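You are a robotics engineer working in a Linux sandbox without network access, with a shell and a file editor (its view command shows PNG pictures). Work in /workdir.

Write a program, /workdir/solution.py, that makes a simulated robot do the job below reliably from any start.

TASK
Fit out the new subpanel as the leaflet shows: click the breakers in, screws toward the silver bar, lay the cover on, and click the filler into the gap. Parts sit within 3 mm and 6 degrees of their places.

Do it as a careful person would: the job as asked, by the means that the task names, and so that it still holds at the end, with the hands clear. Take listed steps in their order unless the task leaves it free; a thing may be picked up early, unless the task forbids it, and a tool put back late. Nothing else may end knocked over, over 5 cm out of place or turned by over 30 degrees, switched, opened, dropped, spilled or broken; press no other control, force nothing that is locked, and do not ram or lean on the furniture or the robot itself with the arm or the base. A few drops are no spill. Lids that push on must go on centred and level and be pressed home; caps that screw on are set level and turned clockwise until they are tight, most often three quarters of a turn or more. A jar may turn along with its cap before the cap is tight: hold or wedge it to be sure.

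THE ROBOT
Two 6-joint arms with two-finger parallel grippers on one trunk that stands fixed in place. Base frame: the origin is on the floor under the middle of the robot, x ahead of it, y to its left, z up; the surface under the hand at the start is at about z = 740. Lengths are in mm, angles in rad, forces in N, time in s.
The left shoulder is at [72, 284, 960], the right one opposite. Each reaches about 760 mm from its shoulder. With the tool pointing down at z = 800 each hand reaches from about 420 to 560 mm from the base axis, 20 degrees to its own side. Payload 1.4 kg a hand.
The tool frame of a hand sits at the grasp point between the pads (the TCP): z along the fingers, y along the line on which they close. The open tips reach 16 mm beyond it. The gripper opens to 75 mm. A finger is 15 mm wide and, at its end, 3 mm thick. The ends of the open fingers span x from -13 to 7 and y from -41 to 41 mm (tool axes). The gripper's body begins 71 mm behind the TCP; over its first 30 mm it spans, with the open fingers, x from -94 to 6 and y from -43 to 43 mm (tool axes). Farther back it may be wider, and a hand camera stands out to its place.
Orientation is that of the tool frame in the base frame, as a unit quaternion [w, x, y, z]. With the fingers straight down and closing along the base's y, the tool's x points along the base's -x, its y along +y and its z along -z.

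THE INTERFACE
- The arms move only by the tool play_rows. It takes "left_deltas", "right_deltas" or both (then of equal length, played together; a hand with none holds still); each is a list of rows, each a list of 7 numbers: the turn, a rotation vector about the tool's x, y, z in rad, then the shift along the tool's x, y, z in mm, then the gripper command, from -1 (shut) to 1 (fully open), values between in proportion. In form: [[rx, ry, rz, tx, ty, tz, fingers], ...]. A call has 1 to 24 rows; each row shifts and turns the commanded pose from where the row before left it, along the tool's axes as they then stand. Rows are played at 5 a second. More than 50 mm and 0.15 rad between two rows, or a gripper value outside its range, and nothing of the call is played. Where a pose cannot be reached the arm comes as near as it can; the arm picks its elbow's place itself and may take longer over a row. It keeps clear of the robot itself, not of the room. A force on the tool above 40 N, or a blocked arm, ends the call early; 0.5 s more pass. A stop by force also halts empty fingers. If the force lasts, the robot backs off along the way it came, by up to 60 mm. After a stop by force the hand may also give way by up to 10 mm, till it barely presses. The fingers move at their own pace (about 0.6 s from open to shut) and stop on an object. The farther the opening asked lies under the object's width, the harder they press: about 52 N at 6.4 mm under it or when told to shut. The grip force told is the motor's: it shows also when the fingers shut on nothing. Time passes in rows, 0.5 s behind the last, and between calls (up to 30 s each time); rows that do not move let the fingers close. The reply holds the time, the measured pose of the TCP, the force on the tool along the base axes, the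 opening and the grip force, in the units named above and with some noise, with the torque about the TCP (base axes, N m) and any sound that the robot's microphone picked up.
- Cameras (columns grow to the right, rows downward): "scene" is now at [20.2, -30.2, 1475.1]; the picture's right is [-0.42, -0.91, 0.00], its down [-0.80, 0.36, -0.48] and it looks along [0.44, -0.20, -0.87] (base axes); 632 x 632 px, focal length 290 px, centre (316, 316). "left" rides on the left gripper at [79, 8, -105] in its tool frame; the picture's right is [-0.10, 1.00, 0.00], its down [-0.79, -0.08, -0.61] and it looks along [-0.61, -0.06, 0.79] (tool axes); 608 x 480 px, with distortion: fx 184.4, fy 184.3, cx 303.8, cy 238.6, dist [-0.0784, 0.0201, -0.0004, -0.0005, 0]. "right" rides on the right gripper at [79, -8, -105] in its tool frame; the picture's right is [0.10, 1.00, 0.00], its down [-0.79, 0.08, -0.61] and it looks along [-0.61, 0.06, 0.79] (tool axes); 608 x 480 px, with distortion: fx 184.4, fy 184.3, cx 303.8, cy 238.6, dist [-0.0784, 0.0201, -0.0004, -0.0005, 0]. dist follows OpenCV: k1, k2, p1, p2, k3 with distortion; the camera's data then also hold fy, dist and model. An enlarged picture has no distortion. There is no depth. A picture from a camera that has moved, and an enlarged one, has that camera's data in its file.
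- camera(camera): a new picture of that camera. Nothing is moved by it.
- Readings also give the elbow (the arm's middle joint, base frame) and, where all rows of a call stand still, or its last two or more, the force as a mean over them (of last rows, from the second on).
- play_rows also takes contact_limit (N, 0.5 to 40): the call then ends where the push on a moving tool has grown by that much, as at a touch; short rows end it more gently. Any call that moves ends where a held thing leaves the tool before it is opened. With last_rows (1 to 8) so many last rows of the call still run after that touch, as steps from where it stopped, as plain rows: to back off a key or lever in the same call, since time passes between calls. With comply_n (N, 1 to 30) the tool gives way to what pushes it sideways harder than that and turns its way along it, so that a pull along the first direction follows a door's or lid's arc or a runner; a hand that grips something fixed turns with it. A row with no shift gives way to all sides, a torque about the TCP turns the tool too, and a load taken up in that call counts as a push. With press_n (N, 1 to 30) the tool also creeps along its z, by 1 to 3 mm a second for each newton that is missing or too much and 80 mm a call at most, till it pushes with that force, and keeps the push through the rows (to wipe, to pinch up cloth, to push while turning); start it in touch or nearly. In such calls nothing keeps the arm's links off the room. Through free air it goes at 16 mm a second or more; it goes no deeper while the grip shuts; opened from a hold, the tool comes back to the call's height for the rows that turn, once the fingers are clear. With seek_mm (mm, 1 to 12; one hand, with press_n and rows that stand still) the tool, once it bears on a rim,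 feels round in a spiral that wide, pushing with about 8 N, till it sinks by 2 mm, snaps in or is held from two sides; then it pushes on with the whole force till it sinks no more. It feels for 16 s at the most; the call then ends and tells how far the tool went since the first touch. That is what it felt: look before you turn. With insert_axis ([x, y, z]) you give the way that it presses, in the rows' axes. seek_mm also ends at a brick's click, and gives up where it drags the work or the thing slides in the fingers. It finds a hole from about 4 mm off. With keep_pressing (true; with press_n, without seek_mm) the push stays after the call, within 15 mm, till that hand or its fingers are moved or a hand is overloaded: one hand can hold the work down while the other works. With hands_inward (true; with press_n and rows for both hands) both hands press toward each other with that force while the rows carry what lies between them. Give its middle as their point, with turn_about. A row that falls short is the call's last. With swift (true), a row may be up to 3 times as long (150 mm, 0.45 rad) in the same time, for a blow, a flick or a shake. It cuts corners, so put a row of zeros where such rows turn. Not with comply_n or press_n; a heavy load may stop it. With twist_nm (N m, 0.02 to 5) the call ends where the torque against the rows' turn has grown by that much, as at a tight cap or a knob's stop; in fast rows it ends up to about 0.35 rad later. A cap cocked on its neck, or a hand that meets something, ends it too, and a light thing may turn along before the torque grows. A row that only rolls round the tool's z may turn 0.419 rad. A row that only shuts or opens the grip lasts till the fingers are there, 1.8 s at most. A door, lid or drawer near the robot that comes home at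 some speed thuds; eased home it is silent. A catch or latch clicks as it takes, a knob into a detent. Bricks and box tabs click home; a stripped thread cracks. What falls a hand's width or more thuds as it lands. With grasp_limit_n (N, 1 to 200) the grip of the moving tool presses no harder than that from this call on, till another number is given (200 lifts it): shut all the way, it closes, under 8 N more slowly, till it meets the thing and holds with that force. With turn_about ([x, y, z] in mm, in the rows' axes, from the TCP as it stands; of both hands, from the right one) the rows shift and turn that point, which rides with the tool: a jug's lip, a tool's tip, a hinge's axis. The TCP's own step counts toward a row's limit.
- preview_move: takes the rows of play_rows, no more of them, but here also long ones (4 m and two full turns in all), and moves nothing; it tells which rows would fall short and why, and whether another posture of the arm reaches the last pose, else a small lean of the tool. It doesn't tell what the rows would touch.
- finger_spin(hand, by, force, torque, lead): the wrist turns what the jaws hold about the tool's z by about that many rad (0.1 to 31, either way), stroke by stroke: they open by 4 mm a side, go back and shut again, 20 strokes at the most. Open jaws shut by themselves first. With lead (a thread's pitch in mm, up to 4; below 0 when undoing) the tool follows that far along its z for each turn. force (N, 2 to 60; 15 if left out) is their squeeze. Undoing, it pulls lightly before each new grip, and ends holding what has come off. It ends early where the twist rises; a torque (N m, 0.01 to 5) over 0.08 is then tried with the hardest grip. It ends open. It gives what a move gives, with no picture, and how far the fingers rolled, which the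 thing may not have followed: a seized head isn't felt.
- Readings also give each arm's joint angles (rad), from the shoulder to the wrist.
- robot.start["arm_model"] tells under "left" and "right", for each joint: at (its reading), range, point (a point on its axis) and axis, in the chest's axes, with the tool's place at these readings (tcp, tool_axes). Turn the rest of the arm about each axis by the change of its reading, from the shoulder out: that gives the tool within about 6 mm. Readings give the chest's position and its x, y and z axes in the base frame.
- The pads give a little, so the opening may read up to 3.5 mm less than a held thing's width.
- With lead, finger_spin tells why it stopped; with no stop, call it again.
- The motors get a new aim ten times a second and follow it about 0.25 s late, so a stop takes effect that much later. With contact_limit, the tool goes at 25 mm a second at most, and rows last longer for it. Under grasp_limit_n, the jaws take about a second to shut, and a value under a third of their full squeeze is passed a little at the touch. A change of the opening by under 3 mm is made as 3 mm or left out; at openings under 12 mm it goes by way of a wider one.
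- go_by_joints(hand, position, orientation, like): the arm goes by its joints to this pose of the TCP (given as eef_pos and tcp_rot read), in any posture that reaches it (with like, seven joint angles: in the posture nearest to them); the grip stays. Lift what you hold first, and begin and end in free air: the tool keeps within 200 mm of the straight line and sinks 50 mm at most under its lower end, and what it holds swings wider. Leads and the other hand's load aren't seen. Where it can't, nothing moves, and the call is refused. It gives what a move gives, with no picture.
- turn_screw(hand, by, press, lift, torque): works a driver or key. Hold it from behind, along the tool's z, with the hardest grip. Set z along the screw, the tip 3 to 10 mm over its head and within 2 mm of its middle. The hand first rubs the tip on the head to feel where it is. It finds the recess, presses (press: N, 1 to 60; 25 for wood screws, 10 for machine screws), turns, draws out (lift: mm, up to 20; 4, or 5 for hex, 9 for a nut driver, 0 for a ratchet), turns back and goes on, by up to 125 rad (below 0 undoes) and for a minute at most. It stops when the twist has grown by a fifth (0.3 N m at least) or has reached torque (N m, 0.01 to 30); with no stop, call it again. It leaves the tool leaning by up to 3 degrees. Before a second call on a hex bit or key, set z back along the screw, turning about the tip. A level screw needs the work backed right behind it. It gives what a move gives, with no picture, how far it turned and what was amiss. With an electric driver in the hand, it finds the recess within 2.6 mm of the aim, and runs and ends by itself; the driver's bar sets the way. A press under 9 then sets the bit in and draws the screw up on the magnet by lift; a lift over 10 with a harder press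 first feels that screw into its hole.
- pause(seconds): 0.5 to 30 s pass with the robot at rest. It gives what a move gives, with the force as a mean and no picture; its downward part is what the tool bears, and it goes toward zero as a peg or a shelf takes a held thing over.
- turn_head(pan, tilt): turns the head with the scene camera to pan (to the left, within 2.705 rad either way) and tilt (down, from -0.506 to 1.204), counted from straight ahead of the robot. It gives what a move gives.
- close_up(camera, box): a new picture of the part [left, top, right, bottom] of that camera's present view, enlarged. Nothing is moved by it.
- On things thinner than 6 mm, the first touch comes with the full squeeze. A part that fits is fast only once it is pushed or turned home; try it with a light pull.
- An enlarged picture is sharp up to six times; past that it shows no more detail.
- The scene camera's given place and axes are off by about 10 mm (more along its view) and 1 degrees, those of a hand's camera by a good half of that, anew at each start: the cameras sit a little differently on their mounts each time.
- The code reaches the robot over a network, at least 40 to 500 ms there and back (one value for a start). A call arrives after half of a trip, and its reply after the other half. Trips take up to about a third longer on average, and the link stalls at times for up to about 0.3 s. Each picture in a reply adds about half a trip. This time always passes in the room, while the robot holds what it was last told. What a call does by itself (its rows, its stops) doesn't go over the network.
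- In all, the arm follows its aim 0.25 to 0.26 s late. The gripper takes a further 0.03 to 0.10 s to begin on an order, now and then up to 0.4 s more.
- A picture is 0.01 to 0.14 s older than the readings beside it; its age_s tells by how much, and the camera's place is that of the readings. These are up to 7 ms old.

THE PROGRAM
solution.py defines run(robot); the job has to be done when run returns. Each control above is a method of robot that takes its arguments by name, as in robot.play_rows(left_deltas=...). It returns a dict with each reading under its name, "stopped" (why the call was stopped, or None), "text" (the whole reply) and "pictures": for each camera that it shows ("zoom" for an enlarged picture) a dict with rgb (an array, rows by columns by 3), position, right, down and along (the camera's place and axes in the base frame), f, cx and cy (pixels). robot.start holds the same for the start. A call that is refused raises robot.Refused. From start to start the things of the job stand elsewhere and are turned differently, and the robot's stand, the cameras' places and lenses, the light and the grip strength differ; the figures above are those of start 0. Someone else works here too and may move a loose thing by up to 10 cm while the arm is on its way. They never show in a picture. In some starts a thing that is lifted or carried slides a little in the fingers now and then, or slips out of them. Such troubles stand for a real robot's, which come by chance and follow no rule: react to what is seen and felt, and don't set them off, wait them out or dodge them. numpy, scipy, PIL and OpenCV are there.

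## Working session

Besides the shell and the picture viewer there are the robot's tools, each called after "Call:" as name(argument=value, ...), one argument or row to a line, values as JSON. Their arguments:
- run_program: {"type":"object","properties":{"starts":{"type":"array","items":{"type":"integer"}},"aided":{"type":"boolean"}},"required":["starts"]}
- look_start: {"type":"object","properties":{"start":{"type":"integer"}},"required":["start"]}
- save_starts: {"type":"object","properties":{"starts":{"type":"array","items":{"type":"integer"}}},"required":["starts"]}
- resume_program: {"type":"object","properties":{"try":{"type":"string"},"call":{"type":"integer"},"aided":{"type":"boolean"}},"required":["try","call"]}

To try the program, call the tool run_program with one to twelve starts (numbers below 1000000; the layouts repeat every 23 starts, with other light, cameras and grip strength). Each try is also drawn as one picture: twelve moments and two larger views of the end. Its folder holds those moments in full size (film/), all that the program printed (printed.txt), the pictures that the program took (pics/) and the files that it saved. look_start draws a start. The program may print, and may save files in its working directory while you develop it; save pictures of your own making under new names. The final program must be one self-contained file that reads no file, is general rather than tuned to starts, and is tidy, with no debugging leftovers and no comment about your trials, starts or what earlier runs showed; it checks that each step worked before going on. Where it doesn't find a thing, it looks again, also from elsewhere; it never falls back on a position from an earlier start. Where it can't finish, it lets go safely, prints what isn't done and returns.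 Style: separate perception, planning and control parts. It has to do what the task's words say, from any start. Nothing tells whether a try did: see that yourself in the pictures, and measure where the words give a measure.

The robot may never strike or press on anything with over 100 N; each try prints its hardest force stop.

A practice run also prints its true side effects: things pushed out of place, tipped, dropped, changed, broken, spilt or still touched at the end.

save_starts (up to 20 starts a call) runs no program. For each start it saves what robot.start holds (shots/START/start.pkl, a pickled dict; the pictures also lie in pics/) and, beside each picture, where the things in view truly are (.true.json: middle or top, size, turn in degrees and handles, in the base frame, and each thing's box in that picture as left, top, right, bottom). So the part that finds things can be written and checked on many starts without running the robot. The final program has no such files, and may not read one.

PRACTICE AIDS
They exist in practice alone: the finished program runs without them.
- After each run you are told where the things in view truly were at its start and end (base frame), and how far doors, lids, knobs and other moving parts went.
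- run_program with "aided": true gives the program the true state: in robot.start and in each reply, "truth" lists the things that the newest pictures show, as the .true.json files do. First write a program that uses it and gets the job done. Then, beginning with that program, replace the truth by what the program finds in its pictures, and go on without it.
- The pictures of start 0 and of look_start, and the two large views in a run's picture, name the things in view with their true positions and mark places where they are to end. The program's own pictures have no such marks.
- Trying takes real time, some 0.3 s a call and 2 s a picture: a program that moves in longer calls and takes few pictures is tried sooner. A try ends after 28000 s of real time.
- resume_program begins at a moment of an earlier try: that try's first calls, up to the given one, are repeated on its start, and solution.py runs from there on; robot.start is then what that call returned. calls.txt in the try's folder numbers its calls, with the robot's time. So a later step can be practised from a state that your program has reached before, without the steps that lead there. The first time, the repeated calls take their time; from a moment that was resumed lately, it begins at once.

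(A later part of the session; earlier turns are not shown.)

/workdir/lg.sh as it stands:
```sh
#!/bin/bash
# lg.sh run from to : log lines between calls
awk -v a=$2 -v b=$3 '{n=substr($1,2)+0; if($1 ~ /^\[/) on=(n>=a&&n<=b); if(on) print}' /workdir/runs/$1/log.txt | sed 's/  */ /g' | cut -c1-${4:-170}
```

```bash
cd /workdir; cat src/g_robot.py src/n_skills.py
```

```text
# ======================================================================================
# Control: the link to the robot and its arms
# ======================================================================================

class Setback(Exception):
    """A step went otherwise than planned, so the table has to be looked over again."""


class Link:
    """Makes the calls, keeps the newest readings and counts the catches heard to take and to let go."""

    def __init__(self, robot):
        self.robot, self.last, self.clicks = robot, dict(robot.start), 0

    def call(self, name, **arguments):
        try:
            reply = getattr(self.robot, name)(**arguments)
        except self.robot.Refused as refusal:
            raise Setback(f"{name} was refused: {refusal}") from None
        self.last.update(reply)
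        heard = " ".join(line for line in reply["text"].splitlines() if line.startswith("heard"))
        self.clicks += heard.count("snap") - heard.count("pop")
        return reply

    def picture(self, camera, box=None):
        if box is None:
            return View(self.call("camera", camera=camera)["pictures"][camera])
        return View(self.call("close_up", camera=camera, box=[float(b) for b in box])["pictures"]["zoom"])


class Head:
    """The scene camera, whose true place is learnt along with the rest."""

    def __init__(self, link, belief):
        self.link, self.belief = link, belief
        self.part = belief.add(np.r_[10, 10, 14, np.radians([1, 1, 1])])

    def tiles(self):
        self.link.call("turn_head", pan=-0.15, tilt=0.95)
        return [self.link.picture("scene", [left, top, left + 170, top + 170])
                for top in (178, 332) for left in (0, 154, 308, 462)]

    def close_up(self, points):
        whole = self.link.picture("scene")
        self.aim(whole)
        view = self.link.picture("scene", zoom_box(whole, apply(inv(whole.T), points), 1 / 6))
        self.aim(view)
        return view

    def aim(self, view):
        self.position = view.told[:3, 3]
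        view.T = nudged(view.told, self.belief.mean[self.part], self.position)

    def errors(self, pivot):
        return transport(pivot - self.position)

    def screens(self, view, but):
        return NO_SOLIDS


class Arm:
    """One arm. Poses are true ones; the errors of its readings are learnt from its camera."""

    OFFSETS = np.radians([0.5, 0.5, 0.8, 2.2, 2.0, 2.0])
    SAG = np.radians([0, 0.5, 1.0, 4.0, 4.0, 0]) / 1000
    BASE = np.array([10.0, 8.0, 4.0])
    LOCAL = np.r_[2.5, 2.5, 2.5, np.radians([0.7, 0.7, 0.7])]
    SOFTNESS = np.array([3.5, 3.3, 2.2, 30, 28, 80]) * 1e-6

    def __init__(self, link, belief, side):
        self.link, self.belief, self.side = link, belief, side
        self.kin = Kinematics(link.last["arm_model"][side], np.array(link.last["chest position"]))
        self.lens = View(link.last["pictures"][side])
        self.mount_told = self.mount = inv(self.reading()) @ self.lens.told
        self.part = belief.add(np.r_[self.OFFSETS, self.SAG, self.BASE, self.LOCAL],
                               np.r_[np.zeros(6), self.SAG, np.zeros(9)])
        self.last_seen = self.joints()
        self.opening, self.load, self.grasp, self.hold = OPEN, None, None, None

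    def read(self, key):
        return self.link.last[f"{self.side}_{key}"]

    def reading(self):
        w, x, y, z = self.read("tcp_rot")
        return pose(Rotation.from_quat([x, y, z, w]).as_matrix(), self.read("eef_pos"))

    def joints(self):
        return np.array(self.read("joint angles"))[Kinematics.JOINTS]

    def error_matrix(self, q, T):
        """The tool's twist for each unknown: joint offsets, sag, the arm's place and a local rest."""
        J = self.kin.jacobian(q)
        lever = -(transport(T[:3, :3] @ [-38, 0, -120]) @ J)[2]
        return np.hstack([J, J * lever, np.eye(6, 3), np.eye(6) * self.memory(q)])

    def memory(self, q):
        return np.exp(-np.linalg.norm(q - self.last_seen))

    def errors(self, pivot):
        T = self.reading()
        return transport(pivot - T[:3, 3]) @ self.error_matrix(self.joints(), T)

    def corrected(self, T, q):
        return nudged(T, self.error_matrix(q, T) @ self.belief.mean[self.part], T[:3, 3])

    def pose(self):
        return self.corrected(self.reading(), self.joints())

    def order_for(self, T):
        """The reading at which the tool is truly at T."""
        order = T
        for _ in range(3):
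            order = T @ inv(self.corrected(order, self.kin.inverse(order[None])[0][0])) @ order
        return order

    def base_shift(self):
        return self.belief.mean[self.part[12:15]]

    def solve(self, poses):
        """True joint angles, spare reach, spare turn and skeleton for a stack of poses."""
        q, reach, skeleton = self.kin.inverse(shifted(poses, -self.base_shift()))
        turn = np.minimum(self.kin.spare_turn(q), self.kin.spare_turn(q - self.belief.mean[self.part[:6]]))
        return q, reach, turn, skeleton + self.base_shift()

    def place(self, q):
        return shifted(self.kin.forward(q), self.base_shift())

    def snapshot(self, box=None):
        view = self.link.picture(self.side, box)
        q = self.joints()
        self.belief.fade(self.part[15:], self.memory(q), self.LOCAL)
        self.last_seen = q
        view.tool_told = view.told @ inv(self.mount_told)
        self.aim(view)
        return view

    def aim(self, view):
        """Put the newest picture's camera where it is now believed to be."""
        view.tool = self.corrected(view.tool_told, self.last_seen)
        view.T = view.tool @ self.mount

    def screens(self, view, but):
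        """The solids of the hand and its load."""
        solids = moved_solids(hand_solids(self.read("finger_gap")), view.tool)
        if self.load is None or self.load is but:
            return solids
        return np.concatenate([solids, moved_solids(self.load.shape.solids, view.tool @ self.hold, 1.0)])

    def grip_value(self):
        return float(np.clip(2 * self.opening / OPEN - 1, -1, 1))

    def rows(self, poses, step=40.0, turn=7.0):
        rows, A = [], self.reading()
        for T in poses:
            start, goal = A, self.order_for(T)
            distance, angle = gap(start, goal)
            count = max(1, int(np.ceil(max(distance / step, angle / turn))))
            for k in range(count):
                B = blend(start, goal, (k + 1) / count)
                move, A = inv(A) @ B, B
                rows.append([*rotvec(move[:3, :3]).tolist(), *move[:3, 3].tolist(), self.grip_value()])
        return rows

    def play(self, rows, **options):
        """Play rows. Gives whether they ended early at a touch."""
        while rows:
            stopped = self.link.call("play_rows", **{f"{self.side}_deltas": rows[:24]}, **options)["stopped"] or ""
            rows = rows[24:]
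            if self.load is not None and ("left the tool" in stopped or self.read("finger_gap") < self.grasp.narrowest - 0.5):
                lost, self.load, self.opening = self.load, None, self.grasp.opening
                lost.lose(self.pose()[:3, 3])
                for _ in range(2):
                    self.link.call("play_rows", **{f"{self.side}_deltas": [[0.0] * 6 + [self.grip_value()]] * 3})
                raise Setback(f"the {lost.kind} slipped out of the fingers")
            if "as much as was asked" in stopped:
                return True
            if stopped:
                raise Setback(f"the {self.side} arm was held up")
        return False

    def still(self, count):
        self.play([[0.0] * 6 + [self.grip_value()]] * count)

    def follow(self, poses, step=40.0, turn=7.0, **options):
        return self.play(self.rows(poses, step, turn), **options)

    def shift(self, vector, step=12.0):
        self.follow([shifted(self.pose(), vector)], step)

    def settle(self, T, shift=0.6, turn=0.5, tries=3):
        for _ in range(tries):
            distance, angle = gap(self.pose(), T)
            if distance < shift and angle < turn:
                break
            self.follow([T], 12)

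    def feel_down(self, T, near=6.0, beyond=0.0):
        """Go down to a pose, the last part in short steps, till the tool is held up. Gives the height left."""
        height = lambda: self.pose()[2, 3] - T[2, 3]
        free = np.clip(self.read("force")[2], -2, 1)
        if height() > near + 4:
            self.follow([raised(T, near)], 5, contact_limit=22)
        for _ in range(30):
            if self.read("force")[2] > free + 7.5 or height() < 1 - beyond:
                break
            self.follow([raised(T, max(height() - 3.5, -beyond))])
        return height()

    def bear(self, force):
        """Change the command toward a push straight down through the load, and no other force or torque."""
        T, J = self.pose(), self.kin.jacobian(self.joints())
        lever = np.zeros(3) if self.load is None else T[:3, :3] @ apply(self.hold, self.load.shape.middle)
        wanted = force * np.r_[EZ, np.cross(lever, EZ)]
        felt = np.r_[self.read("force"), 1000 * np.array(self.read("wrist_torque"))]
        self.follow([nudged(T, 0.8 * J @ (self.SOFTNESS * (J.T @ (felt - wanted))), T[:3, 3])], 15, 3)

    def relax(self):
        """Take all push away, so that the tool does not spring when it lets go."""
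        self.bear(0)
        for _ in range(4):
            self.bear(-1)
            if abs(self.read("force")[2] + 1) < 2:
                break

    def set_opening(self, opening):
        self.opening = opening
        self.still(3)
# ======================================================================================
# Control: what the hands do. Each skill ends in free air, also when it fails.
# ======================================================================================

class Hands:
    def __init__(self, link, site, eyes):
        self.link, self.site, self.eyes, self.arms = link, site, eyes, site.arms
        self.rng, self.parked = np.random.default_rng(0), {}

    def holder(self):
        return next((arm for arm in self.arms if arm.load is not None), None)

    def travel(self, arm, goal, onward=()):
        """Go round everything to a pose, and straight on from there."""
        spheres = hand_spheres(max(arm.opening, arm.read("finger_gap")))
        if arm.load is not None:
            body = filled(arm.load.shape)
            spheres = np.concatenate([spheres, np.column_stack([apply(arm.hold, body[:, :3]), body[:, 3]])])
        self.parked.pop(arm, None)
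        for detours in range(3):
            path = find_path(arm, self.site.obstacles(), spheres, goal, self.rng, 2 * detours)
            if path is None:
                break
            for k in range(0, len(path), 12):
                arm.follow(path[k:k + 12])
            if gap(arm.pose(), goal)[0] < 35:
                arm.settle(goal, 2.5, 1.5)
                return arm.follow(onward, 12)
        raise Setback(f"no free way for the {arm.side} hand")

    def park(self, arm, swing=80.0):
        if self.parked.get(arm) != swing:
            R = rot_z(swing if arm.side == "left" else -swing)
            self.travel(arm, pose(R @ DOWN, arm.kin.base * [1, 1, 0] + R @ [240, 0, 1000]))
            self.parked[arm] = swing

    def make_way(self, arm):
        for other in self.arms:
            if other is not arm and other not in self.parked:
                self.park(other)

    def highest(self, arm, T, height):
        """The pose as high over T as the arm gets, up to a height."""
        poses = np.array([raised(T, h) for h in np.linspace(height, 0, 7)])
        _, reach, turn, _ = arm.solve(poses)
        return poses[np.argmax((reach > 3) & (turn > 0.04))]

    def hover(self, arm, T, height):
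        self.make_way(arm)
        self.travel(arm, self.highest(arm, T, height))

    def lookout(self, arm, point):
        """A pose from which the hand's camera has a point of the table in sight, clear of the fingers; or None."""
        turns = [rot_z(heading(point - arm.kin.base)) @ rot_y(-tilt) @ DOWN for tilt in range(0, 61, 10)]
        poses = np.array([pose(R, point - R @ (arm.mount[:3, 3] + distance * unit([-0.15, 0, 1])))
                          for distance in range(320, 900, 60) for R in turns])
        _, reach, turn, _ = arm.solve(poses)
        good = (reach > 10) & (turn > 0.25) & (self.site.obstacles().room(poses, hand_spheres(OPEN), cap=60) > 50)
        return poses[good.argmax()] if good.any() else None

    def view(self, arm, point):
        lookout = self.lookout(arm, point)
        if lookout is None:
            raise Setback(f"the {arm.side} hand gets no view of the table")
        arm.opening = OPEN
        self.hover(arm, lookout, 0)

    def find(self, arm, thing, view=None):
        view = self.eyes.look(arm, thing, view)
        if view is None:
            if thing is not self.site.panel and thing is not self.site.cover:
                thing.lose(thing.middle)
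            raise Setback(f"the {thing.kind} is not where it was")
        return view

    def find_load(self, arm, view=None):
        if self.eyes.look_in_hand(arm, view) is None:
            arm.still(3)
            if self.eyes.look_in_hand(arm, None, 4.0) is None:
                raise Setback(f"cannot make out how the {arm.load.kind} sits in the hand")

    def calibrate(self, arm):
        """Learn the camera's place on the hand and the arm's errors, by looking at the panel."""
        found = False
        for offset in ([-80, 60, 0], [40, -60, 0]):
            self.view(arm, self.site.panel.middle + offset)
            found = found or calibrate_mount(arm)
            self.find(arm, self.site.panel)

    def close_in(self, arm, tool, grasp):
        """Bring the open fingers the last bit of the way to tool(), and shut them."""
        arm.settle(tool(16), 1.0, 1.0)
        if arm.follow([tool()], 5, contact_limit=20):
            raise Setback("the fingers met something on the way in")
        arm.settle(tool())
        arm.set_opening(0)
        if not grasp.narrowest < arm.read("finger_gap") < grasp.width + 1.5:
            raise Setback("the fingers missed their hold")

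    def pick(self, arm, part, grasp):
        """Pick a part up, unless a closer look shows that the grasp does not suit."""
        tool = lambda back=0.0: backed(part.T @ grasp.T, back)
        arm.opening, planned = grasp.opening, part.T
        suits = lambda: gap(planned, part.T)[1] < 45 and workable(arm, self.site.obstacles_beside(part), tool(), arm.opening)
        self.hover(arm, tool(BACK_OFF), 50)
        part.loosen(5, 4)
        self.find(arm, part)
        if not suits():
            return
        self.travel(arm, tool(BACK_OFF), [tool(16)])
        try:
            self.find(arm, part)
            if not suits():
                return arm.follow([backed(arm.pose(), BACK_OFF)], 12)
            self.close_in(arm, tool, grasp)
        except Setback:
            grasp.penalty += 0.3
            self.let_go(arm, grasp)
            raise
        arm.load, arm.grasp, arm.hold, part.anchor = part, grasp, inv(grasp.T), None
        arm.shift(25 * EZ, 8)
        self.find_load(arm)
        if part.astray:
            arm.follow([self.highest(arm, arm.pose(), 70)], 8)

    def let_go(self, arm, grasp):
        arm.load = None
        arm.set_opening(grasp.opening)
        clear = raised(arm.pose(), 7)
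        arm.follow([clear, backed(clear, BACK_OFF - 5)], 7)

    def let_down(self, arm, place):
        """Lower the load till it touches the table, and let go of it. Gives the pose that it had then."""
        tool = lambda: place @ inv(arm.hold)
        self.hover(arm, raised(tool(), 25), 0)
        self.find_load(arm)
        arm.follow([raised(tool(), 10)], 8)
        arm.settle(raised(tool(), 10), 1.5, 1.0)
        if arm.feel_down(tool(), 4, 12) > 9:
            arm.shift(30 * EZ)
            raise Setback(f"something is under the {arm.load.kind}")
        arm.bear(1.5)
        reached = arm.pose() @ arm.hold
        arm.load.lose(apply(reached, arm.load.shape.middle))
        self.let_go(arm, arm.grasp)
        return reached

    def set_down(self, arm, place):
        part, reached = arm.load, self.let_down(arm, place)
        part.put(shifted(place, (reached - place)[:3, 3] * [1, 1, 0]), 5, 4)
        self.find(arm, part)

    def shove_along(self, arm, start, way):
        if arm.feel_down(start, 10) > 4:
            raise Setback("the fingers do not get down beside what they are to push")
        for part in np.array_split(way, -(-len(way) // 3)):
            arm.follow(part, 8)
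        arm.settle(way[-1], 2.0, 2.0)
        arm.bear(0)
        arm.bear(0)
        arm.shift(5 * unit((start - way[-1])[:3, 3]))

    def drag_along(self, arm, start, way, press=7.0):
        if not -15 < arm.feel_down(start, 0, 16) < 2:
            raise Setback("the fingers do not come down on what they are to drag")
        height = arm.pose()[2, 3]
        for T in [arm.pose()] * 3 + way + way[-1:]:
            here = arm.pose()[2, 3]
            if here < height - 8:
                break
            arm.follow([raised(T, here - T[2, 3] - 0.55 * (press - arm.read("force")[2]))], 8)
        arm.relax()

    def push(self, thing, arm, drags, tools, expected):
        """Slide a thing with the shut fingers, along tool poses that were planned for where it seemed to be."""
        planned = thing.T
        arm.opening = 0.0
        self.hover(arm, tools[0], 30)
        thing.loosen(4, 3)
        self.find(arm, thing)
        if gap(planned, thing.T)[0] > 20:
            return
        self.travel(arm, thing.T @ inv(planned) @ tools[0])
        self.find(arm, thing)
        above, start, *way = thing.T @ inv(planned) @ np.array(tools)
        expected = thing.T @ inv(planned) @ expected
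        arm.follow([raised(start, 22)], 8)
        arm.settle(raised(start, 22), 1.0, 1.0)
        try:
            if drags:
                self.drag_along(arm, start, way)
            else:
                self.shove_along(arm, start, way)
        finally:
            arm.shift(45 * EZ)
        thing.put(blend(thing.T, expected, 0.8), 6 + 0.25 * gap(thing.T, expected)[0], 10)
        self.view(arm, thing.middle)
        self.find(arm, thing)

    def sight(self, arm, seat):
        """Find the panel round a seat, and the load, in one picture."""
        corners = arm.load.shape.corners
        points = np.concatenate([apply(self.site.panel.T @ seat, corners), apply(arm.pose() @ arm.hold, corners)])
        self.find_load(arm, self.find(arm, self.site.panel, self.eyes.shoot(arm, points, 40)))

    def lower_into(self, arm, seat, stages, beyond=0.0):
        """Bring the load down by stages of (offset along the row, height), with a look at each. Gives the height left."""
        panel = self.site.panel
        tool = lambda aside, height: panel.T @ shifted(seat, [aside, 0, height]) @ inv(arm.hold)
        self.hover(arm, tool(*stages[0]), 0)
        panel.loosen(3, 2)
        self.find(arm, panel)
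        self.find_load(arm)
        for (_, height), (aside, lower) in zip(stages, stages[1:]):
            arm.settle(tool(aside, height), 0.5, 0.3)
            left = arm.feel_down(tool(aside, lower), *((0, 0) if lower else (height, beyond)))
            if left > 3.5 or not lower:
                return left + lower
            arm.settle(tool(aside, lower), 1.0, 0.5, 1)
            self.sight(arm, seat)

    def press_home(self, arm, clicks, most=36.0):
        """Push down till more clicks than some count have been heard, then take the push away."""
        for force in [*np.arange(6, most, 2.5), most, most]:
            if self.link.clicks > clicks:
                break
            arm.bear(force)
        arm.relax()

    def resists_pull(self, arm):
        height = arm.pose()[2, 3]
        for _ in range(4):
            arm.bear(-7)
            if arm.pose()[2, 3] > height + 4:
                return False
        arm.relax()
        return True

    def install(self, arm, seat, stages, clicks):
        """Put the load in its seat and let go of it there."""
        part, panel = arm.load, self.site.panel
        height = lambda: (inv(panel.T @ seat) @ arm.pose() @ arm.hold)[2, 3]
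        for _ in range(3):
            before = self.link.clicks
            try:
                left = self.lower_into(arm, seat, stages, 0 if clicks else 6)
                if clicks and left < 8:
                    self.press_home(arm, before)
                    home = self.link.clicks > before or self.resists_pull(arm)
                else:
                    arm.bear(1.5)
                    home = not clicks and left < 3
                if home:
                    self.site.attach(part, seat)
                    return self.let_go(arm, arm.grasp)
            finally:
                if arm.load is not None and height() < stages[0][1] - 5:
                    arm.shift((stages[0][1] - height()) * EZ, 8)
        arm.grasp.penalty += 0.5
        raise Setback(f"the {part.kind} does not go into its seat")

    def press_again(self, arm, grasp, seat):
        """Take hold of a part in its seat and push it home once more."""
        panel = self.site.panel
        tool = lambda back=0.0: backed(panel.T @ seat @ grasp.T, back)
        arm.opening = grasp.opening
        self.hover(arm, tool(BACK_OFF), 30)
        panel.loosen(3, 2)
        self.find(arm, panel)
        self.travel(arm, tool(BACK_OFF), [tool(16)])
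        try:
            self.find(arm, panel)
            self.close_in(arm, tool, grasp)
            self.press_home(arm, self.link.clicks, 28)
        finally:
            self.let_go(arm, grasp)
```

```bash
cd /workdir; cat src/l_push.py; ./lg.sh 046_start32 780 830 220; sed -n '795,806p' runs/046_start32/calls.txt | cut -c1-400
```

```text
# ======================================================================================
# Planning: sliding a thing over the table with the shut fingers
# ======================================================================================

POSTURES = np.array([rot_z(swing) @ rot_y(elevation - 90) @ DOWN @ rot_z(roll)
                     for swing in (-22, 0, 22) for elevation in (20, 25, 31, 38, 46, 56, 70, 85)
                     for roll in (-90, -65, -35, 0, 35, 65, 90)])


class Face:
    """A place where a fingertip may bear on a thing: on a side, to push it, or on its top, to drag it."""

    def __init__(self, point, normal, top, tip):
        self.point, self.normal, self.top, self.tip = point, normal, top, tip
        self.on_top = normal[2] > 0.9
        self.directions = [rot_z(a) @ EX for a in range(0, 360, 20)] if self.on_top else [rot_z(a) @ -normal for a in (0, -15, 15)]


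def faces_of(thing, blocks, bite, light):
    faces, T, size = [], thing.T, np.ptp(thing.shape.corners @ thing.T[:3, :3].T, axis=0)
    free = lambda point, room: thing.shape.depth(apply(inv(T), point)) > room
    spread = lambda span: np.linspace(-span, span, 1 + 2 * int(np.ceil(np.sqrt(span) / 2))) if span > 0 else [0.0]
    for block in (b.moved(T) for b in blocks):
        up = int(np.abs(block.axes[2]).argmax())
        top, level = block.middle[2] + block.half[up], sorted({0, 1, 2} - {up})
        for k, sign in itertools.product(level, (1, -1)):
            normal, along = sign * block.axes[:, k], 3 - k - up
            tipping = top - TABLE > 0.75 * np.ptp(thing.corners @ normal) / 2 + 12
            for s in spread(block.half[along] - 5):
                point = block.middle + normal * block.half[k] + block.axes[:, along] * s
                tip = TABLE + 3 if tipping else max(TABLE + 3, top - bite)
                if free(np.r_[(point + 5 * normal)[:2], tip + 3], 2):
                    faces.append(Face(point, normal, top, tip))
        if light and top - TABLE < 0.4 * np.hypot(*size[:2]) and block.half[level].min() > 5:
            for s in itertools.product(*(spread(h - 22) for h in block.half[level])):
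                point = np.r_[(block.middle + block.axes[:, level] @ s)[:2], top]
                if free(point + 6 * EZ, 5.5):
                    faces.append(Face(point, EZ, np.inf, top))
    return faces


def sliding(thing, face, force, length, steps=8):
    """The motions of a thing, one step after the other, under a force that keeps its direction in the thing."""
    size = np.ptp(thing.shape.corners @ thing.T[:3, :3].T, axis=0)
    lever = (face.point - thing.middle) * [1, 1, 0]
    turn = np.cross(lever, force) / (0.4 * np.hypot(*size[:2])) ** 2 * (0.6 if face.on_top else 1)
    scale = min(length / np.linalg.norm(force + np.cross(turn, lever)), 0.4 / (abs(turn[2]) + 1e-9)) / steps
    step = nudged(np.eye(4), np.r_[force, turn] * scale, thing.middle)
    return np.array(list(itertools.accumulate([step] * steps, np.matmul)))


def touching(arm, face):
    """Tool poses, one for each posture, that touch a face, and the cost of doing so away from the fingertips."""
    R = rot_z(heading(face.point - arm.kin.base)) @ POSTURES
    fingers = hand_spheres(0)[:2 * len(FINGER)]
    centres, radii = fingers[:, :3] @ R.transpose(0, 2, 1), fingers[:, 3]
    height = face.tip - (centres[..., 2] - radii)[:, fingers[:, 2] > 5].min(1)
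    below = centres[..., 2] + height[:, None] - 0.5 * radii < face.top
    ahead = np.where(below, radii - centres @ face.normal, -np.inf)
    first = ahead.argmax(1)
    contact = centres[np.arange(len(R)), first] - radii[first, None] * face.normal
    tools = np.tile(np.eye(4), (len(R), 1, 1))
    tools[:, :3, :3], tools[:, :2, 3], tools[:, 2, 3] = R, face.point[:2] - contact[:, :2], height
    if face.on_top:
        return tools, np.maximum(np.linalg.norm(R @ PAD - contact, axis=1) - 6, 0) / 7.5
    overhang = np.maximum((R @ PAD - contact) @ face.normal, 0)
    return tools, np.where(overhang < 1.5 * (face.top - face.tip), overhang / 60, np.inf)


def stroke_for(arm, face, way, own, others):
    """The cost and poses of the best posture for a push along a way: above the start, at it, and onward."""
    tools, cost = touching(arm, face)
    offsets = [5 * face.normal + h * EZ for h in (45, 22, 10, 0)] + [p - face.point for p in way]
    for offset in (offsets[0], offsets[3], offsets[-1]):
        _, reach, turn, _ = arm.solve(shifted(tools, offset))
        cost = cost + 0.3 * shortfall(reach, 2, 25) + 0.3 * shortfall(turn, 0.05, 0.25)
    spheres = np.concatenate([guarded(0), SIGHT_LINE])
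    for k in np.argsort(cost)[:min(40, np.isfinite(cost).sum())]:
        poses = np.array([shifted(tools[k], offset) for offset in offsets])
        room = min(own.room(poses[:4], spheres).min(), others.room(poses, spheres, table=False).min() - 3)
        if room > 1.5 and others.clearance(*link_spheres(arm.solve(poses)[3])).min() > 10:
            return cost[k], [poses[0], *poses[3:]]
    return np.inf, None


def plan_push(arms, thing, faces, others, wish, length):
    """The stroke that lowers wish(poses) the most: arm, whether it drags, tool poses and the thing's new pose, or None."""
    T, body = thing.T, filled(thing.shape)
    own = Obstacles([b.moved(T) for b in thing.shape.blocks])
    least_room = min(8, others.room(T[None], body, table=False)[0] - 0.5)
    pushes = [(face, sliding(thing, face, force, length * (1 + face.on_top))) for face in faces for force in face.directions
              if min(np.linalg.norm((face.point - arm.kin.base)[:2]) for arm in arms) < 770]
    gains = [wish(T[None]) - wish(motions @ T) for _, motions in pushes]
    best, plan = 0.5, None
    for k in np.argsort([-g.max() for g in gains]):
        face, motions = pushes[k]
        if gains[k].max() <= best:
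            break
        free = np.cumprod(others.room(motions @ T, body, table=False) > least_room)
        last = int((gains[k] * free).argmax())
        gain = gains[k][last] * free[last]
        for arm in arms if gain > best else ():
            cost, tools = stroke_for(arm, face, [apply(M, face.point) for M in motions[:last + 1]], own, others)
            if gain / (1 + 0.5 * cost) > best:
                best, plan = gain / (1 + 0.5 * cost), (arm, face.on_top, tools, motions[last] @ T)
    return plan
[780 1060] bear -1.0 [-0.5, 0.1, -3.0] [0.52, -0.66, -0.16] [ 0.3 0.3 -0.8] [-0.2 0.4 -0. ]
[781 1061] bear -1.0 [-9.8, -1.2, -2.2] [0.46, -0.91, -0.3] [ 0.6 0.6 -1.3] [-0.2 0.4 -0.2]
[781 1061] pressed 7 [ 0.6 0.6 -1.3] [-0.2 0.4 -0.2] F [-9.8, -1.2, -2.2]
[782 1064] opening 58 -> 58.5 [-1.0, -0.6, -0.5]
[783 1066] STEP secure real 1050
[783 1066] STEP fit_breaker10 real 1051
[795 1074] look head leaflet #115 sc 0.87 least 0.87 merit 0.87 moved [ 0.1 -0. -0.3] 0.2deg 
[795 1074] look head panel #115 sc 0.70 least 0.70 merit 0.69 moved [ 0. -0.8 0.3] 0.5deg 
[795 1074] look head cover #115 sc 0.72 least 0.72 merit 0.70 moved [ 0. 0. -0.3] 0.6deg 
[795 1074] look head filler #115 sc 0.67 least 0.67 merit 0.67 moved [-0. -0. -0.] 0.0deg 
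[795 1074] look head twenty #115 sc 0.69 least 0.69 merit 0.69 moved [-0. -0.1 0. ] 0.1deg sure 0.2 0.40 
[795 1074] survey [('lea', [870, -73]), ('pan', [493, -74]), ('cov', [775, 361]), ('fil', [336, -346]), ('twe', [638, -316])]
[795 1074] drag right twenty [ 637.7 -315.6 752.6] -> [ 542.9 -340.9 752.6] at [-22.7 -14.4 28.2]
[799 1087] look right twenty #116 sc 0.59 least 0.59 merit 0.57 moved [-1.2 -0.6 -2.5] 1.7deg sure 0.1 0.40 col t0.9 f5.7 g4.2 d6.4 
[800 1091] path end error 11.0 mm 1.7 deg right [ 629.5 -329.5 853.2] [ 739.8 -330.4 807. ] [ 742.9 -330.6 817.5] 12 [-0.05, 1.15, 1.27, -0.61, 1.67, 0.46] []
[801 1093] ! right stopped in row 7 (right hand): the force on the tool passed its limit at 80 N (the readings are from after the stop); the commanded pose is now the measured one [] [-1.3, -0.2, 3.0] 0.0
[801 1093] PRINT Setback: the right arm was held up
[814 1104] look head leaflet #116 sc 0.87 least 0.87 merit 0.87 moved [ 0.1 0. -0.3] 0.2deg 
[814 1104] look head panel #116 sc 0.70 least 0.70 merit 0.69 moved [-0. -0. 0.3] 0.5deg 
[814 1104] look head cover #116 sc 0.72 least 0.72 merit 0.70 moved [ 0. 0. -0.2] 0.6deg 
[814 1104] look head filler #116 sc 0.66 least 0.66 merit 0.66 moved [-0. 0. -0.] 0.0deg 
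[814 1104] look head twenty #116 sc 0.09 least 0.07 merit 0.09 moved [4.7 1.2 0. ] 0.2deg sure 0.1 0.40 FAILED
[814 1104] look head twenty #116 sc 0.65 least 0.65 merit 0.65 moved [ 0.3 -0.1 0. ] 0.1deg sure 0.3 0.25 
[814 1104] survey [('lea', [870, -73]), ('pan', [493, -75]), ('cov', [775, 361]), ('fil', [336, -346]), ('twe', [735, -344])]
[814 1104] drag right twenty [ 735.1 -343.5 752.6] -> [ 635.5 -339.9 752.6] at [21.9 -0.5 55.4]
[818 1121] look right twenty #117 sc 0.58 least 0.58 merit 0.57 moved [-3.3 -0.2 -2.9] 0.7deg sure 0.5 0.40 col t0.5 f5.8 g4.1 d7.0 
[820 1123] look right twenty #118 sc 0.60 least 0.60 merit 0.57 moved [-0.5 -2.9 -0.3] 0.2deg sure 0.9 0.40 col t0.7 f5.9 g4.1 d6.7 
795 1076.6 s close_up
796 1083.4 s play_rows
797 1086.1 s play_rows
798 1087.2 s play_rows
799 1087.5 s close_up
800 1090.9 s play_rows
801 1093.0 s play_rows
802 1096.1 s play_rows
803 1099.5 s play_rows
804 1101.6 s play_rows
805 1102.4 s play_rows
806 1103.7 s turn_head
```

```bash
cd /workdir; cat src/j_route.py src/b_kin.py
```

```text
# ======================================================================================
# Planning: grasps, and routes of a part from grasp to grasp by way of the table
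# ======================================================================================

BACK_OFF = 35.0


class Grasp:
    """The tool's pose in a part's frame, closing across a block of it."""

    def __init__(self, block, axis, approach, flip, anchor, retreat, others, spare=16.0, margin=1.2):
        closing = np.eye(3)[axis] * (-1 if flip else 1)
        R = np.column_stack([np.cross(closing, approach), closing, approach])
        self.T, self.width = pose(R, anchor - R @ PAD), 2 * block.half[axis]
        self.opening, self.narrowest = min(self.width + spare, OPEN), self.width - 4.5
        spheres = np.concatenate([hand_spheres(self.width), hand_spheres(self.opening)])
        for _ in range(6):
            room = min((b.depth(apply(self.T, spheres[:, :3])) - spheres[:, 3]).min() for b in others)
            self.T = shifted(self.T, retreat * max(margin - room, 0))
        lines = [[m] if k == axis else np.arange(m - h + 0.5, m + h, 1.0)
                 for k, (m, h) in enumerate(zip(block.middle, block.half))]
        points = np.stack(np.meshgrid(*lines), -1).reshape(-1, 3)
        x, _, z = apply(inv(self.T), points).T
        covered = points[(z < TIP - 1) & (x < 8) & (x > finger_back(z))]
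        self.area = np.count_nonzero((z < TIP - 1) & (z > -12) & (x < 8) & (x > finger_back(z)))
        self.footprint = (covered.min(0) + covered.max(0)) / 2 if len(covered) else anchor
        self.penalty, self.sight = 0.0, SIGHT_LINE

    def guarded(self, opening):
        """The spheres that must stay free: the hand's, and its camera's line of sight."""
        return np.concatenate([guarded(opening), self.sight])


def leaning_grasps(block, axis, leans, height, others, spare=16.0, depth=0.0):
    """Grasps across a block from above, leaning about the line on which the fingers close."""
    sideways = np.eye(3)[1 - axis]
    grasps = []
    for flip, lean in itertools.product((False, True), np.radians(sorted({*leans, *np.negative(leans)}))):
        anchor = np.r_[block.middle[:2], height] + sideways * np.sin(lean) * depth
        grasps.append(Grasp(block, axis, -np.sin(lean) * sideways - np.cos(lean) * EZ, flip, anchor, EZ, others, spare))
    return grasps


def grasps_round(block, axis, others, inset):
    """Grasps across a block from all sides, at its corners and between them."""
    across = np.delete(np.eye(3), axis, 0)
    grasps = []
    for corner in itertools.product((-1, 0, 1), repeat=2):
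        outward = np.array(corner) @ across
        for angle, flip in itertools.product(np.radians(range(0, 360, 18)), (False, True)):
            approach = np.array([np.cos(angle), np.sin(angle)]) @ across
            if approach @ unit(outward) < -0.65:
                anchor = block.middle + outward * np.maximum(block.half - inset, 0)
                grasps.append(Grasp(block, axis, approach, flip, anchor, -approach, others, 13.0))
                grasps[-1].penalty = 0.3
    return grasps


def firm(grasps, least, ample):
    for grasp in grasps:
        grasp.penalty += 0.35 * max(0, ample - grasp.area) / (ample - least)
    return [g for g in grasps if g.area >= least]


def breaker_grasps(shape):
    body, nose, toggle = shape.blocks
    grasps = leaning_grasps(nose, 1, (0, 12, 24, 35), 56, [body, toggle])
    for grasp in grasps:
        grasp.T = shifted(grasp.T, -grasp.footprint[0] * EX)
    grasps += leaning_grasps(nose, 1, (45, 52, 58, 66, 78, 90), 56, [body, toggle], depth=nose.half[0] - 15.5)
    for flip, side, end, lean in itertools.product((False, True), (1, -1), (1, -1), (0, 20, 35, 48)):
        approach = rot_z(side * end * lean) @ (-side * EX)
        anchor = np.array([side * (body.half[0] - 13), end * 27, 26])
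        grasps.append(Grasp(body, 2, approach, flip, anchor, end * EY, [nose, toggle], margin=3.0))
        grasps[-1].penalty = 0.2
    return firm(grasps, 95, 130)


def odd_breaker_grasps(shape):
    body, nose, toggle = shape.blocks
    return firm(grasps_round(body, 0, [toggle], 10) + grasps_round(body, 2, [nose, toggle], 9)[::3], 110, 200)


def cover_grasps(shape):
    corners = np.concatenate([b.corners() for b in shape.blocks[4:]])
    collar = Block(*np.stack([corners.min(0), corners.max(0)], 1))
    grasps = leaning_grasps(collar, 1, (0, 12, 24, 33), collar.low[2] + 4, shape.blocks[:4])
    for grasp in grasps:
        grasp.sight = SIGHT_LINE[:4]
    return firm(grasps, 90, 130)


def filler_grasps(shape):
    plug, flange, handle = shape.blocks
    grasps = [g for axis in (0, 1) for g in leaning_grasps(handle, axis, (0, 12, 24, 35, 45, 52), 15, [flange], 14 - 4 * (1 - axis))]
    return firm(grasps, 45, 80)


def odd_filler_grasps(shape):
    plug, flange, handle = shape.blocks
    both = Block(*np.stack([flange.low * [1, 1, 0], flange.high], 1))
    lengthwise = grasps_round(both, 1, [handle], 6)
    for grasp in lengthwise:
        grasp.narrowest = 2 * plug.half[1] - 4.5
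        grasp.penalty += 0.2
    by_handle = leaning_grasps(handle, 1, (65, 78, 90), 17, [flange], 10)
    return firm(by_handle + grasps_round(plug, 0, [handle], 6) + lengthwise, 40, 90)


def shortfall(value, least, ample):
    """A cost that grows as a margin shrinks, and has no bound under the least one."""
    return np.where(value < least, np.inf, np.maximum(ample - value, 0) ** 2 / (ample - least) ** 2)


def brink(points, spots):
    """The cost of working near the near edge or the ends of the area that some spots cover."""
    inset = np.minimum((points - spots.min(0)).min(1), spots[:, 1].max() - points[:, 1])
    return 0.5 * np.clip(1 - inset / 90, 0, 1)


def backed(poses, distance):
    return shifted(poses, -distance * poses[..., :3, 2])


def guarded(opening):
    """The hand's spheres, with more to spare round its body than round its fingertips."""
    spheres = hand_spheres(opening)
    spheres[:, 3] += np.clip(-spheres[:, 2] / 25, 0, 4)
    return spheres


def strain(arm, tools, lift=25.0):
    """The cost of working at each of a stack of tool poses, by the arm's reach and joints."""
    cost = np.zeros(len(tools))
    for poses in (tools, backed(tools, BACK_OFF), raised(tools, lift)):
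        alive = np.isfinite(cost)
        if alive.any():
            _, reach, turn, _ = arm.solve(poses[alive])
            cost[alive] = np.maximum(cost[alive], 0.6 * shortfall(reach, 4, 30) + 0.6 * shortfall(turn, 0.05, 0.25))
    return cost


def crowding(arm, obstacles, tools, grasp):
    """The cost of working at each of a stack of tool poses, by the room round hand and arm."""
    wide, shut = grasp.guarded(grasp.opening), grasp.guarded(grasp.width)
    room = np.min([obstacles.room(backed(tools, d), wide) for d in (0, BACK_OFF / 2, BACK_OFF)]
                  + [obstacles.room(raised(tools, h), shut) + 0.5 for h in (0, 12, 30)], 0)
    links = obstacles.clearance(*link_spheres(arm.solve(tools)[3]))
    return 0.8 * shortfall(np.minimum(room, links), 2, 9)


def workable(arm, obstacles, tool, opening):
    """Whether the hand can work at a pose at all, now that things are known more closely than when planned."""
    _, reach, turn, _ = arm.solve(tool[None])
    return reach[0] > 0 and turn[0] > 0 and obstacles.room(tool[None], hand_spheres(opening))[0] > 0


class Holds:
    """The ways in which either arm may hold a part."""

    def __init__(self, arms, grasps):
        self.holds = [(arm, grasp) for arm in arms for grasp in grasps]

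    def holding(self, arm):
        """The costs of the holds for a route that starts with an arm's present one."""
        return np.array([0 if hold == (arm, arm.grasp) else np.inf for hold in self.holds])

    def costs_at(self, T, obstacles, lift=25.0, among=None):
        """The cost of each hold with the part at one pose."""
        costs = np.full(len(self.holds), np.inf)
        for k in range(len(costs)) if among is None else np.flatnonzero(np.isfinite(among)):
            arm, grasp = self.holds[k]
            tool = (T @ grasp.T)[None]
            if tool[0, 2, 2] < -0.2:
                cost = strain(arm, tool, lift)[0] + grasp.penalty
                if np.isfinite(cost):
                    costs[k] = cost + crowding(arm, obstacles, tool, grasp)[0]
        return costs


class Router(Holds):
    """Finds the cheapest series of picks and set-downs that brings a part to a goal."""

    def __init__(self, arms, shape, grasps, rests, spots):
        super().__init__(arms, grasps)
        self.shape, self.body, self.grasps = shape, filled(shape), grasps
        turned = np.array([pose(rot_z(yaw)) for yaw in range(0, 360, 20)])
        level = Obstacles([Block(sym(1), sym(1), sym(1))])
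        self.places, self.strain = [], []
        for rest in (resting(shape, R) for R in rests):
            places = np.concatenate([shifted(turned @ rest, [x, y, 0]) for x, y in spots])
            costs = np.full((len(places), len(self.holds)), np.inf, np.float32)
            for k, (arm, grasp) in enumerate(self.holds):
                room = level.room((rest @ grasp.T)[None], grasp.guarded(grasp.opening))[0]
                near = np.linalg.norm(places[:, :2, 3] - arm.kin.base[:2], axis=1) < 640
                if room >= 2:
                    costs[near, k] = strain(arm, places[near] @ grasp.T) + grasp.penalty + 0.8 * shortfall(room, 2, 9)
            useful = np.isfinite(costs).any(1)
            self.places.append(places[useful])
            self.strain.append(costs[useful])
        self.places = np.concatenate(self.places)
        self.strain = np.concatenate(self.strain) + brink((self.places @ np.r_[shape.middle, 1])[:, :2], spots)[:, None]

    def route(self, start, goal, obstacles, fewest=0):
        """From the costs of the holds at start and goal: the total cost and the (hold, place) steps."""
        free = obstacles.room(self.places, np.array([[*self.shape.middle, 0]]), cap=200, table=False)
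        radius = np.sort(np.ptp(self.shape.corners, axis=0))[1] / 2
        rows = np.flatnonzero(free > radius + 12)
        costs = self.strain[rows] + (0.3 * np.maximum(radius + 90 - free[rows], 0) / 80)[:, None]
        checked = set()
        for _ in range(400):
            to_go, choices = [goal], []
            for _ in range(4):
                leave = costs + to_go[-1]
                via = costs + (leave.min(1) + 1.0)[:, None]
                choices.append((via.argmin(0), leave.argmin(1)))
                to_go.append(via.min(0))
            totals = start + np.array(to_go)
            totals[:fewest] = np.inf
            depth, hold = np.unravel_index(totals.argmin(), totals.shape)
            if not np.isfinite(totals.min()):
                break
            steps = []
            for place_for, hold_for in choices[:depth][::-1]:
                steps.append((hold, place_for[hold]))
                hold = hold_for[place_for[hold]]
            unchecked = [row for _, row in steps if row not in checked]
            if not unchecked:
                return totals.min(), [(k, self.places[rows[row]]) for k, row in steps] + [(hold, None)]
            for row in unchecked:
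                checked.add(row)
                T = self.places[rows[row]]
                fits = obstacles.room(T[None], self.body, table=False)[0] > 15
                costs[row] = np.maximum(costs[row], self.costs_at(T, obstacles, among=costs[row])) if fits else np.inf
        return np.inf, []
# ======================================================================================
# Kinematics
# ======================================================================================

def signed_angle(a, b, axis):
    return np.arctan2(np.sum(np.cross(a, b) * axis, -1), np.sum(a * b, -1))


class Kinematics:
    """One arm: a base yaw, three parallel pitch joints, a wrist yaw and a roll."""

    JOINTS = [0, 1, 3, 4, 5, 6]

    def __init__(self, model, chest):
        pick = lambda key: np.array(model[key], float)[self.JOINTS]
        self.q0, self.limits = pick("at"), pick("range")
        self.points = pick("point") + chest
        self.axes = unit(pick("axis"))
        u, _, vt = np.linalg.svd(np.array(model["tool_axes"], float).T)
        self.tool0 = pose(u @ vt, np.array(model["tcp"]) + chest)
        base, shoulder, elbow, wrist, yaw, roll = self.points
        self.base = base
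        normal = self.axes[1]
        radial = np.cross(normal, EZ)
        centre = roll + self.axes[5] * ((yaw - roll) @ self.axes[5])
        self.centre_in_tool = apply(inv(self.tool0), centre)
        flat = lambda v: np.array([v @ radial, v[2]])
        slope = lambda v: np.arctan2(-v[1], v[0])
        self.shoulder = np.array([(shoulder - base) @ radial, shoulder[2]])
        links = [flat(elbow - shoulder), flat(wrist - elbow), flat(centre - wrist)]
        self.lengths = [np.linalg.norm(v) for v in links]
        self.reference = np.zeros(6)
        self.signs = np.ones(6)
        stem = unit(centre - wrist)
        self.signs[0] = self.axes[0][2]
        self.signs[4] = np.sign(self.axes[4] @ np.cross(stem, normal))
        self.signs[5] = np.sign(self.axes[5] @ self.tool0[:3, 2])
        self.reference = self.inverse(self.tool0[None], raw=True)[0][0]

    def frames(self, q):
        """Motion of each link away from the model's own posture, for a stack of postures."""
        turns = (np.asarray(q) - self.q0)[..., None] * self.axes
        steps = np.tile(np.eye(4), turns.shape[:-1] + (1, 1))
        steps[..., :3, :3] = rot(turns.reshape(-1, 3)).reshape(turns.shape + (3,))
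        steps[..., :3, 3] = self.points - np.einsum("...kij,kj->...ki", steps[..., :3, :3], self.points)
        for k in range(1, 6):
            steps[..., k, :, :] = steps[..., k - 1, :, :] @ steps[..., k, :, :]
        return steps

    def forward(self, q):
        return self.frames(q)[..., -1, :, :] @ self.tool0

    def jacobian(self, q):
        """Shift of the tool (3 rows) and its turn (3 rows) for each joint."""
        frames = self.frames(q)
        axes = np.einsum("kij,kj->ki", frames[:, :3, :3], self.axes)
        points = np.einsum("kij,kj->ki", frames[:, :3, :3], self.points) + frames[:, :3, 3]
        return np.concatenate([np.cross(axes, (frames[-1] @ self.tool0)[:3, 3] - points), axes], 1).T

    def inverse(self, poses, raw=False):
        """Elbow-up joint angles, spare reach (mm) and skeleton for a stack of poses."""
        R, p = poses[:, :3, :3], poses[:, :3, 3]
        centre = p + R @ self.centre_in_tool
        away = centre - self.base
        azimuth = np.arctan2(away[:, 1], away[:, 0])
        radial = np.stack([np.cos(azimuth), np.sin(azimuth), 0 * azimuth], -1)
        normal = np.cross(EZ, radial)
        along = R[:, :, 2]
        sideways = np.sum(along * normal, -1)
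        stem = unit(along - sideways[:, None] * normal)
        wrist = centre - self.lengths[2] * stem
        r = np.sum((wrist - self.base) * radial, -1) - self.shoulder[0]
        h = wrist[:, 2] - self.shoulder[1]
        a, b = self.lengths[:2]
        span = np.hypot(r, h)
        d = np.clip(span, abs(a - b) + 1, a + b - 1e-6)
        upper = np.arctan2(-h, r) - np.arccos((a * a + d * d - b * b) / (2 * a * d))
        bend = np.pi - np.arccos((a * a + b * b - d * d) / (2 * a * b))
        pitch = np.arctan2(-stem[:, 2], np.sum(stem * radial, -1))
        hinge = np.cross(stem, normal)
        angles = np.stack([azimuth, upper, bend, wrap(pitch - upper - bend),
                           np.arcsin(np.clip(sideways, -1, 1)),
                           signed_angle(-hinge, R[:, :, 0], along)], -1)
        if raw:
            return angles, None
        change = angles - self.reference
        q = self.q0 + self.signs * change
        q[:, 5] = wrap(q[:, 5])
        shoulder = self.base + radial * self.shoulder[0]
        shoulder[:, 2] = self.shoulder[1]
        elbow = shoulder + a * (radial * np.cos(upper)[:, None] - EZ * np.sin(upper)[:, None])
        return q, a + b - span, np.stack([shoulder, elbow, wrist, centre + 65 * hinge, centre + 90 * hinge], 1)

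    def spare_turn(self, q):
        """Least distance (rad) of any joint from its stop."""
        return np.minimum(q - self.limits[:, 0], self.limits[:, 1] - q).min(-1)
```

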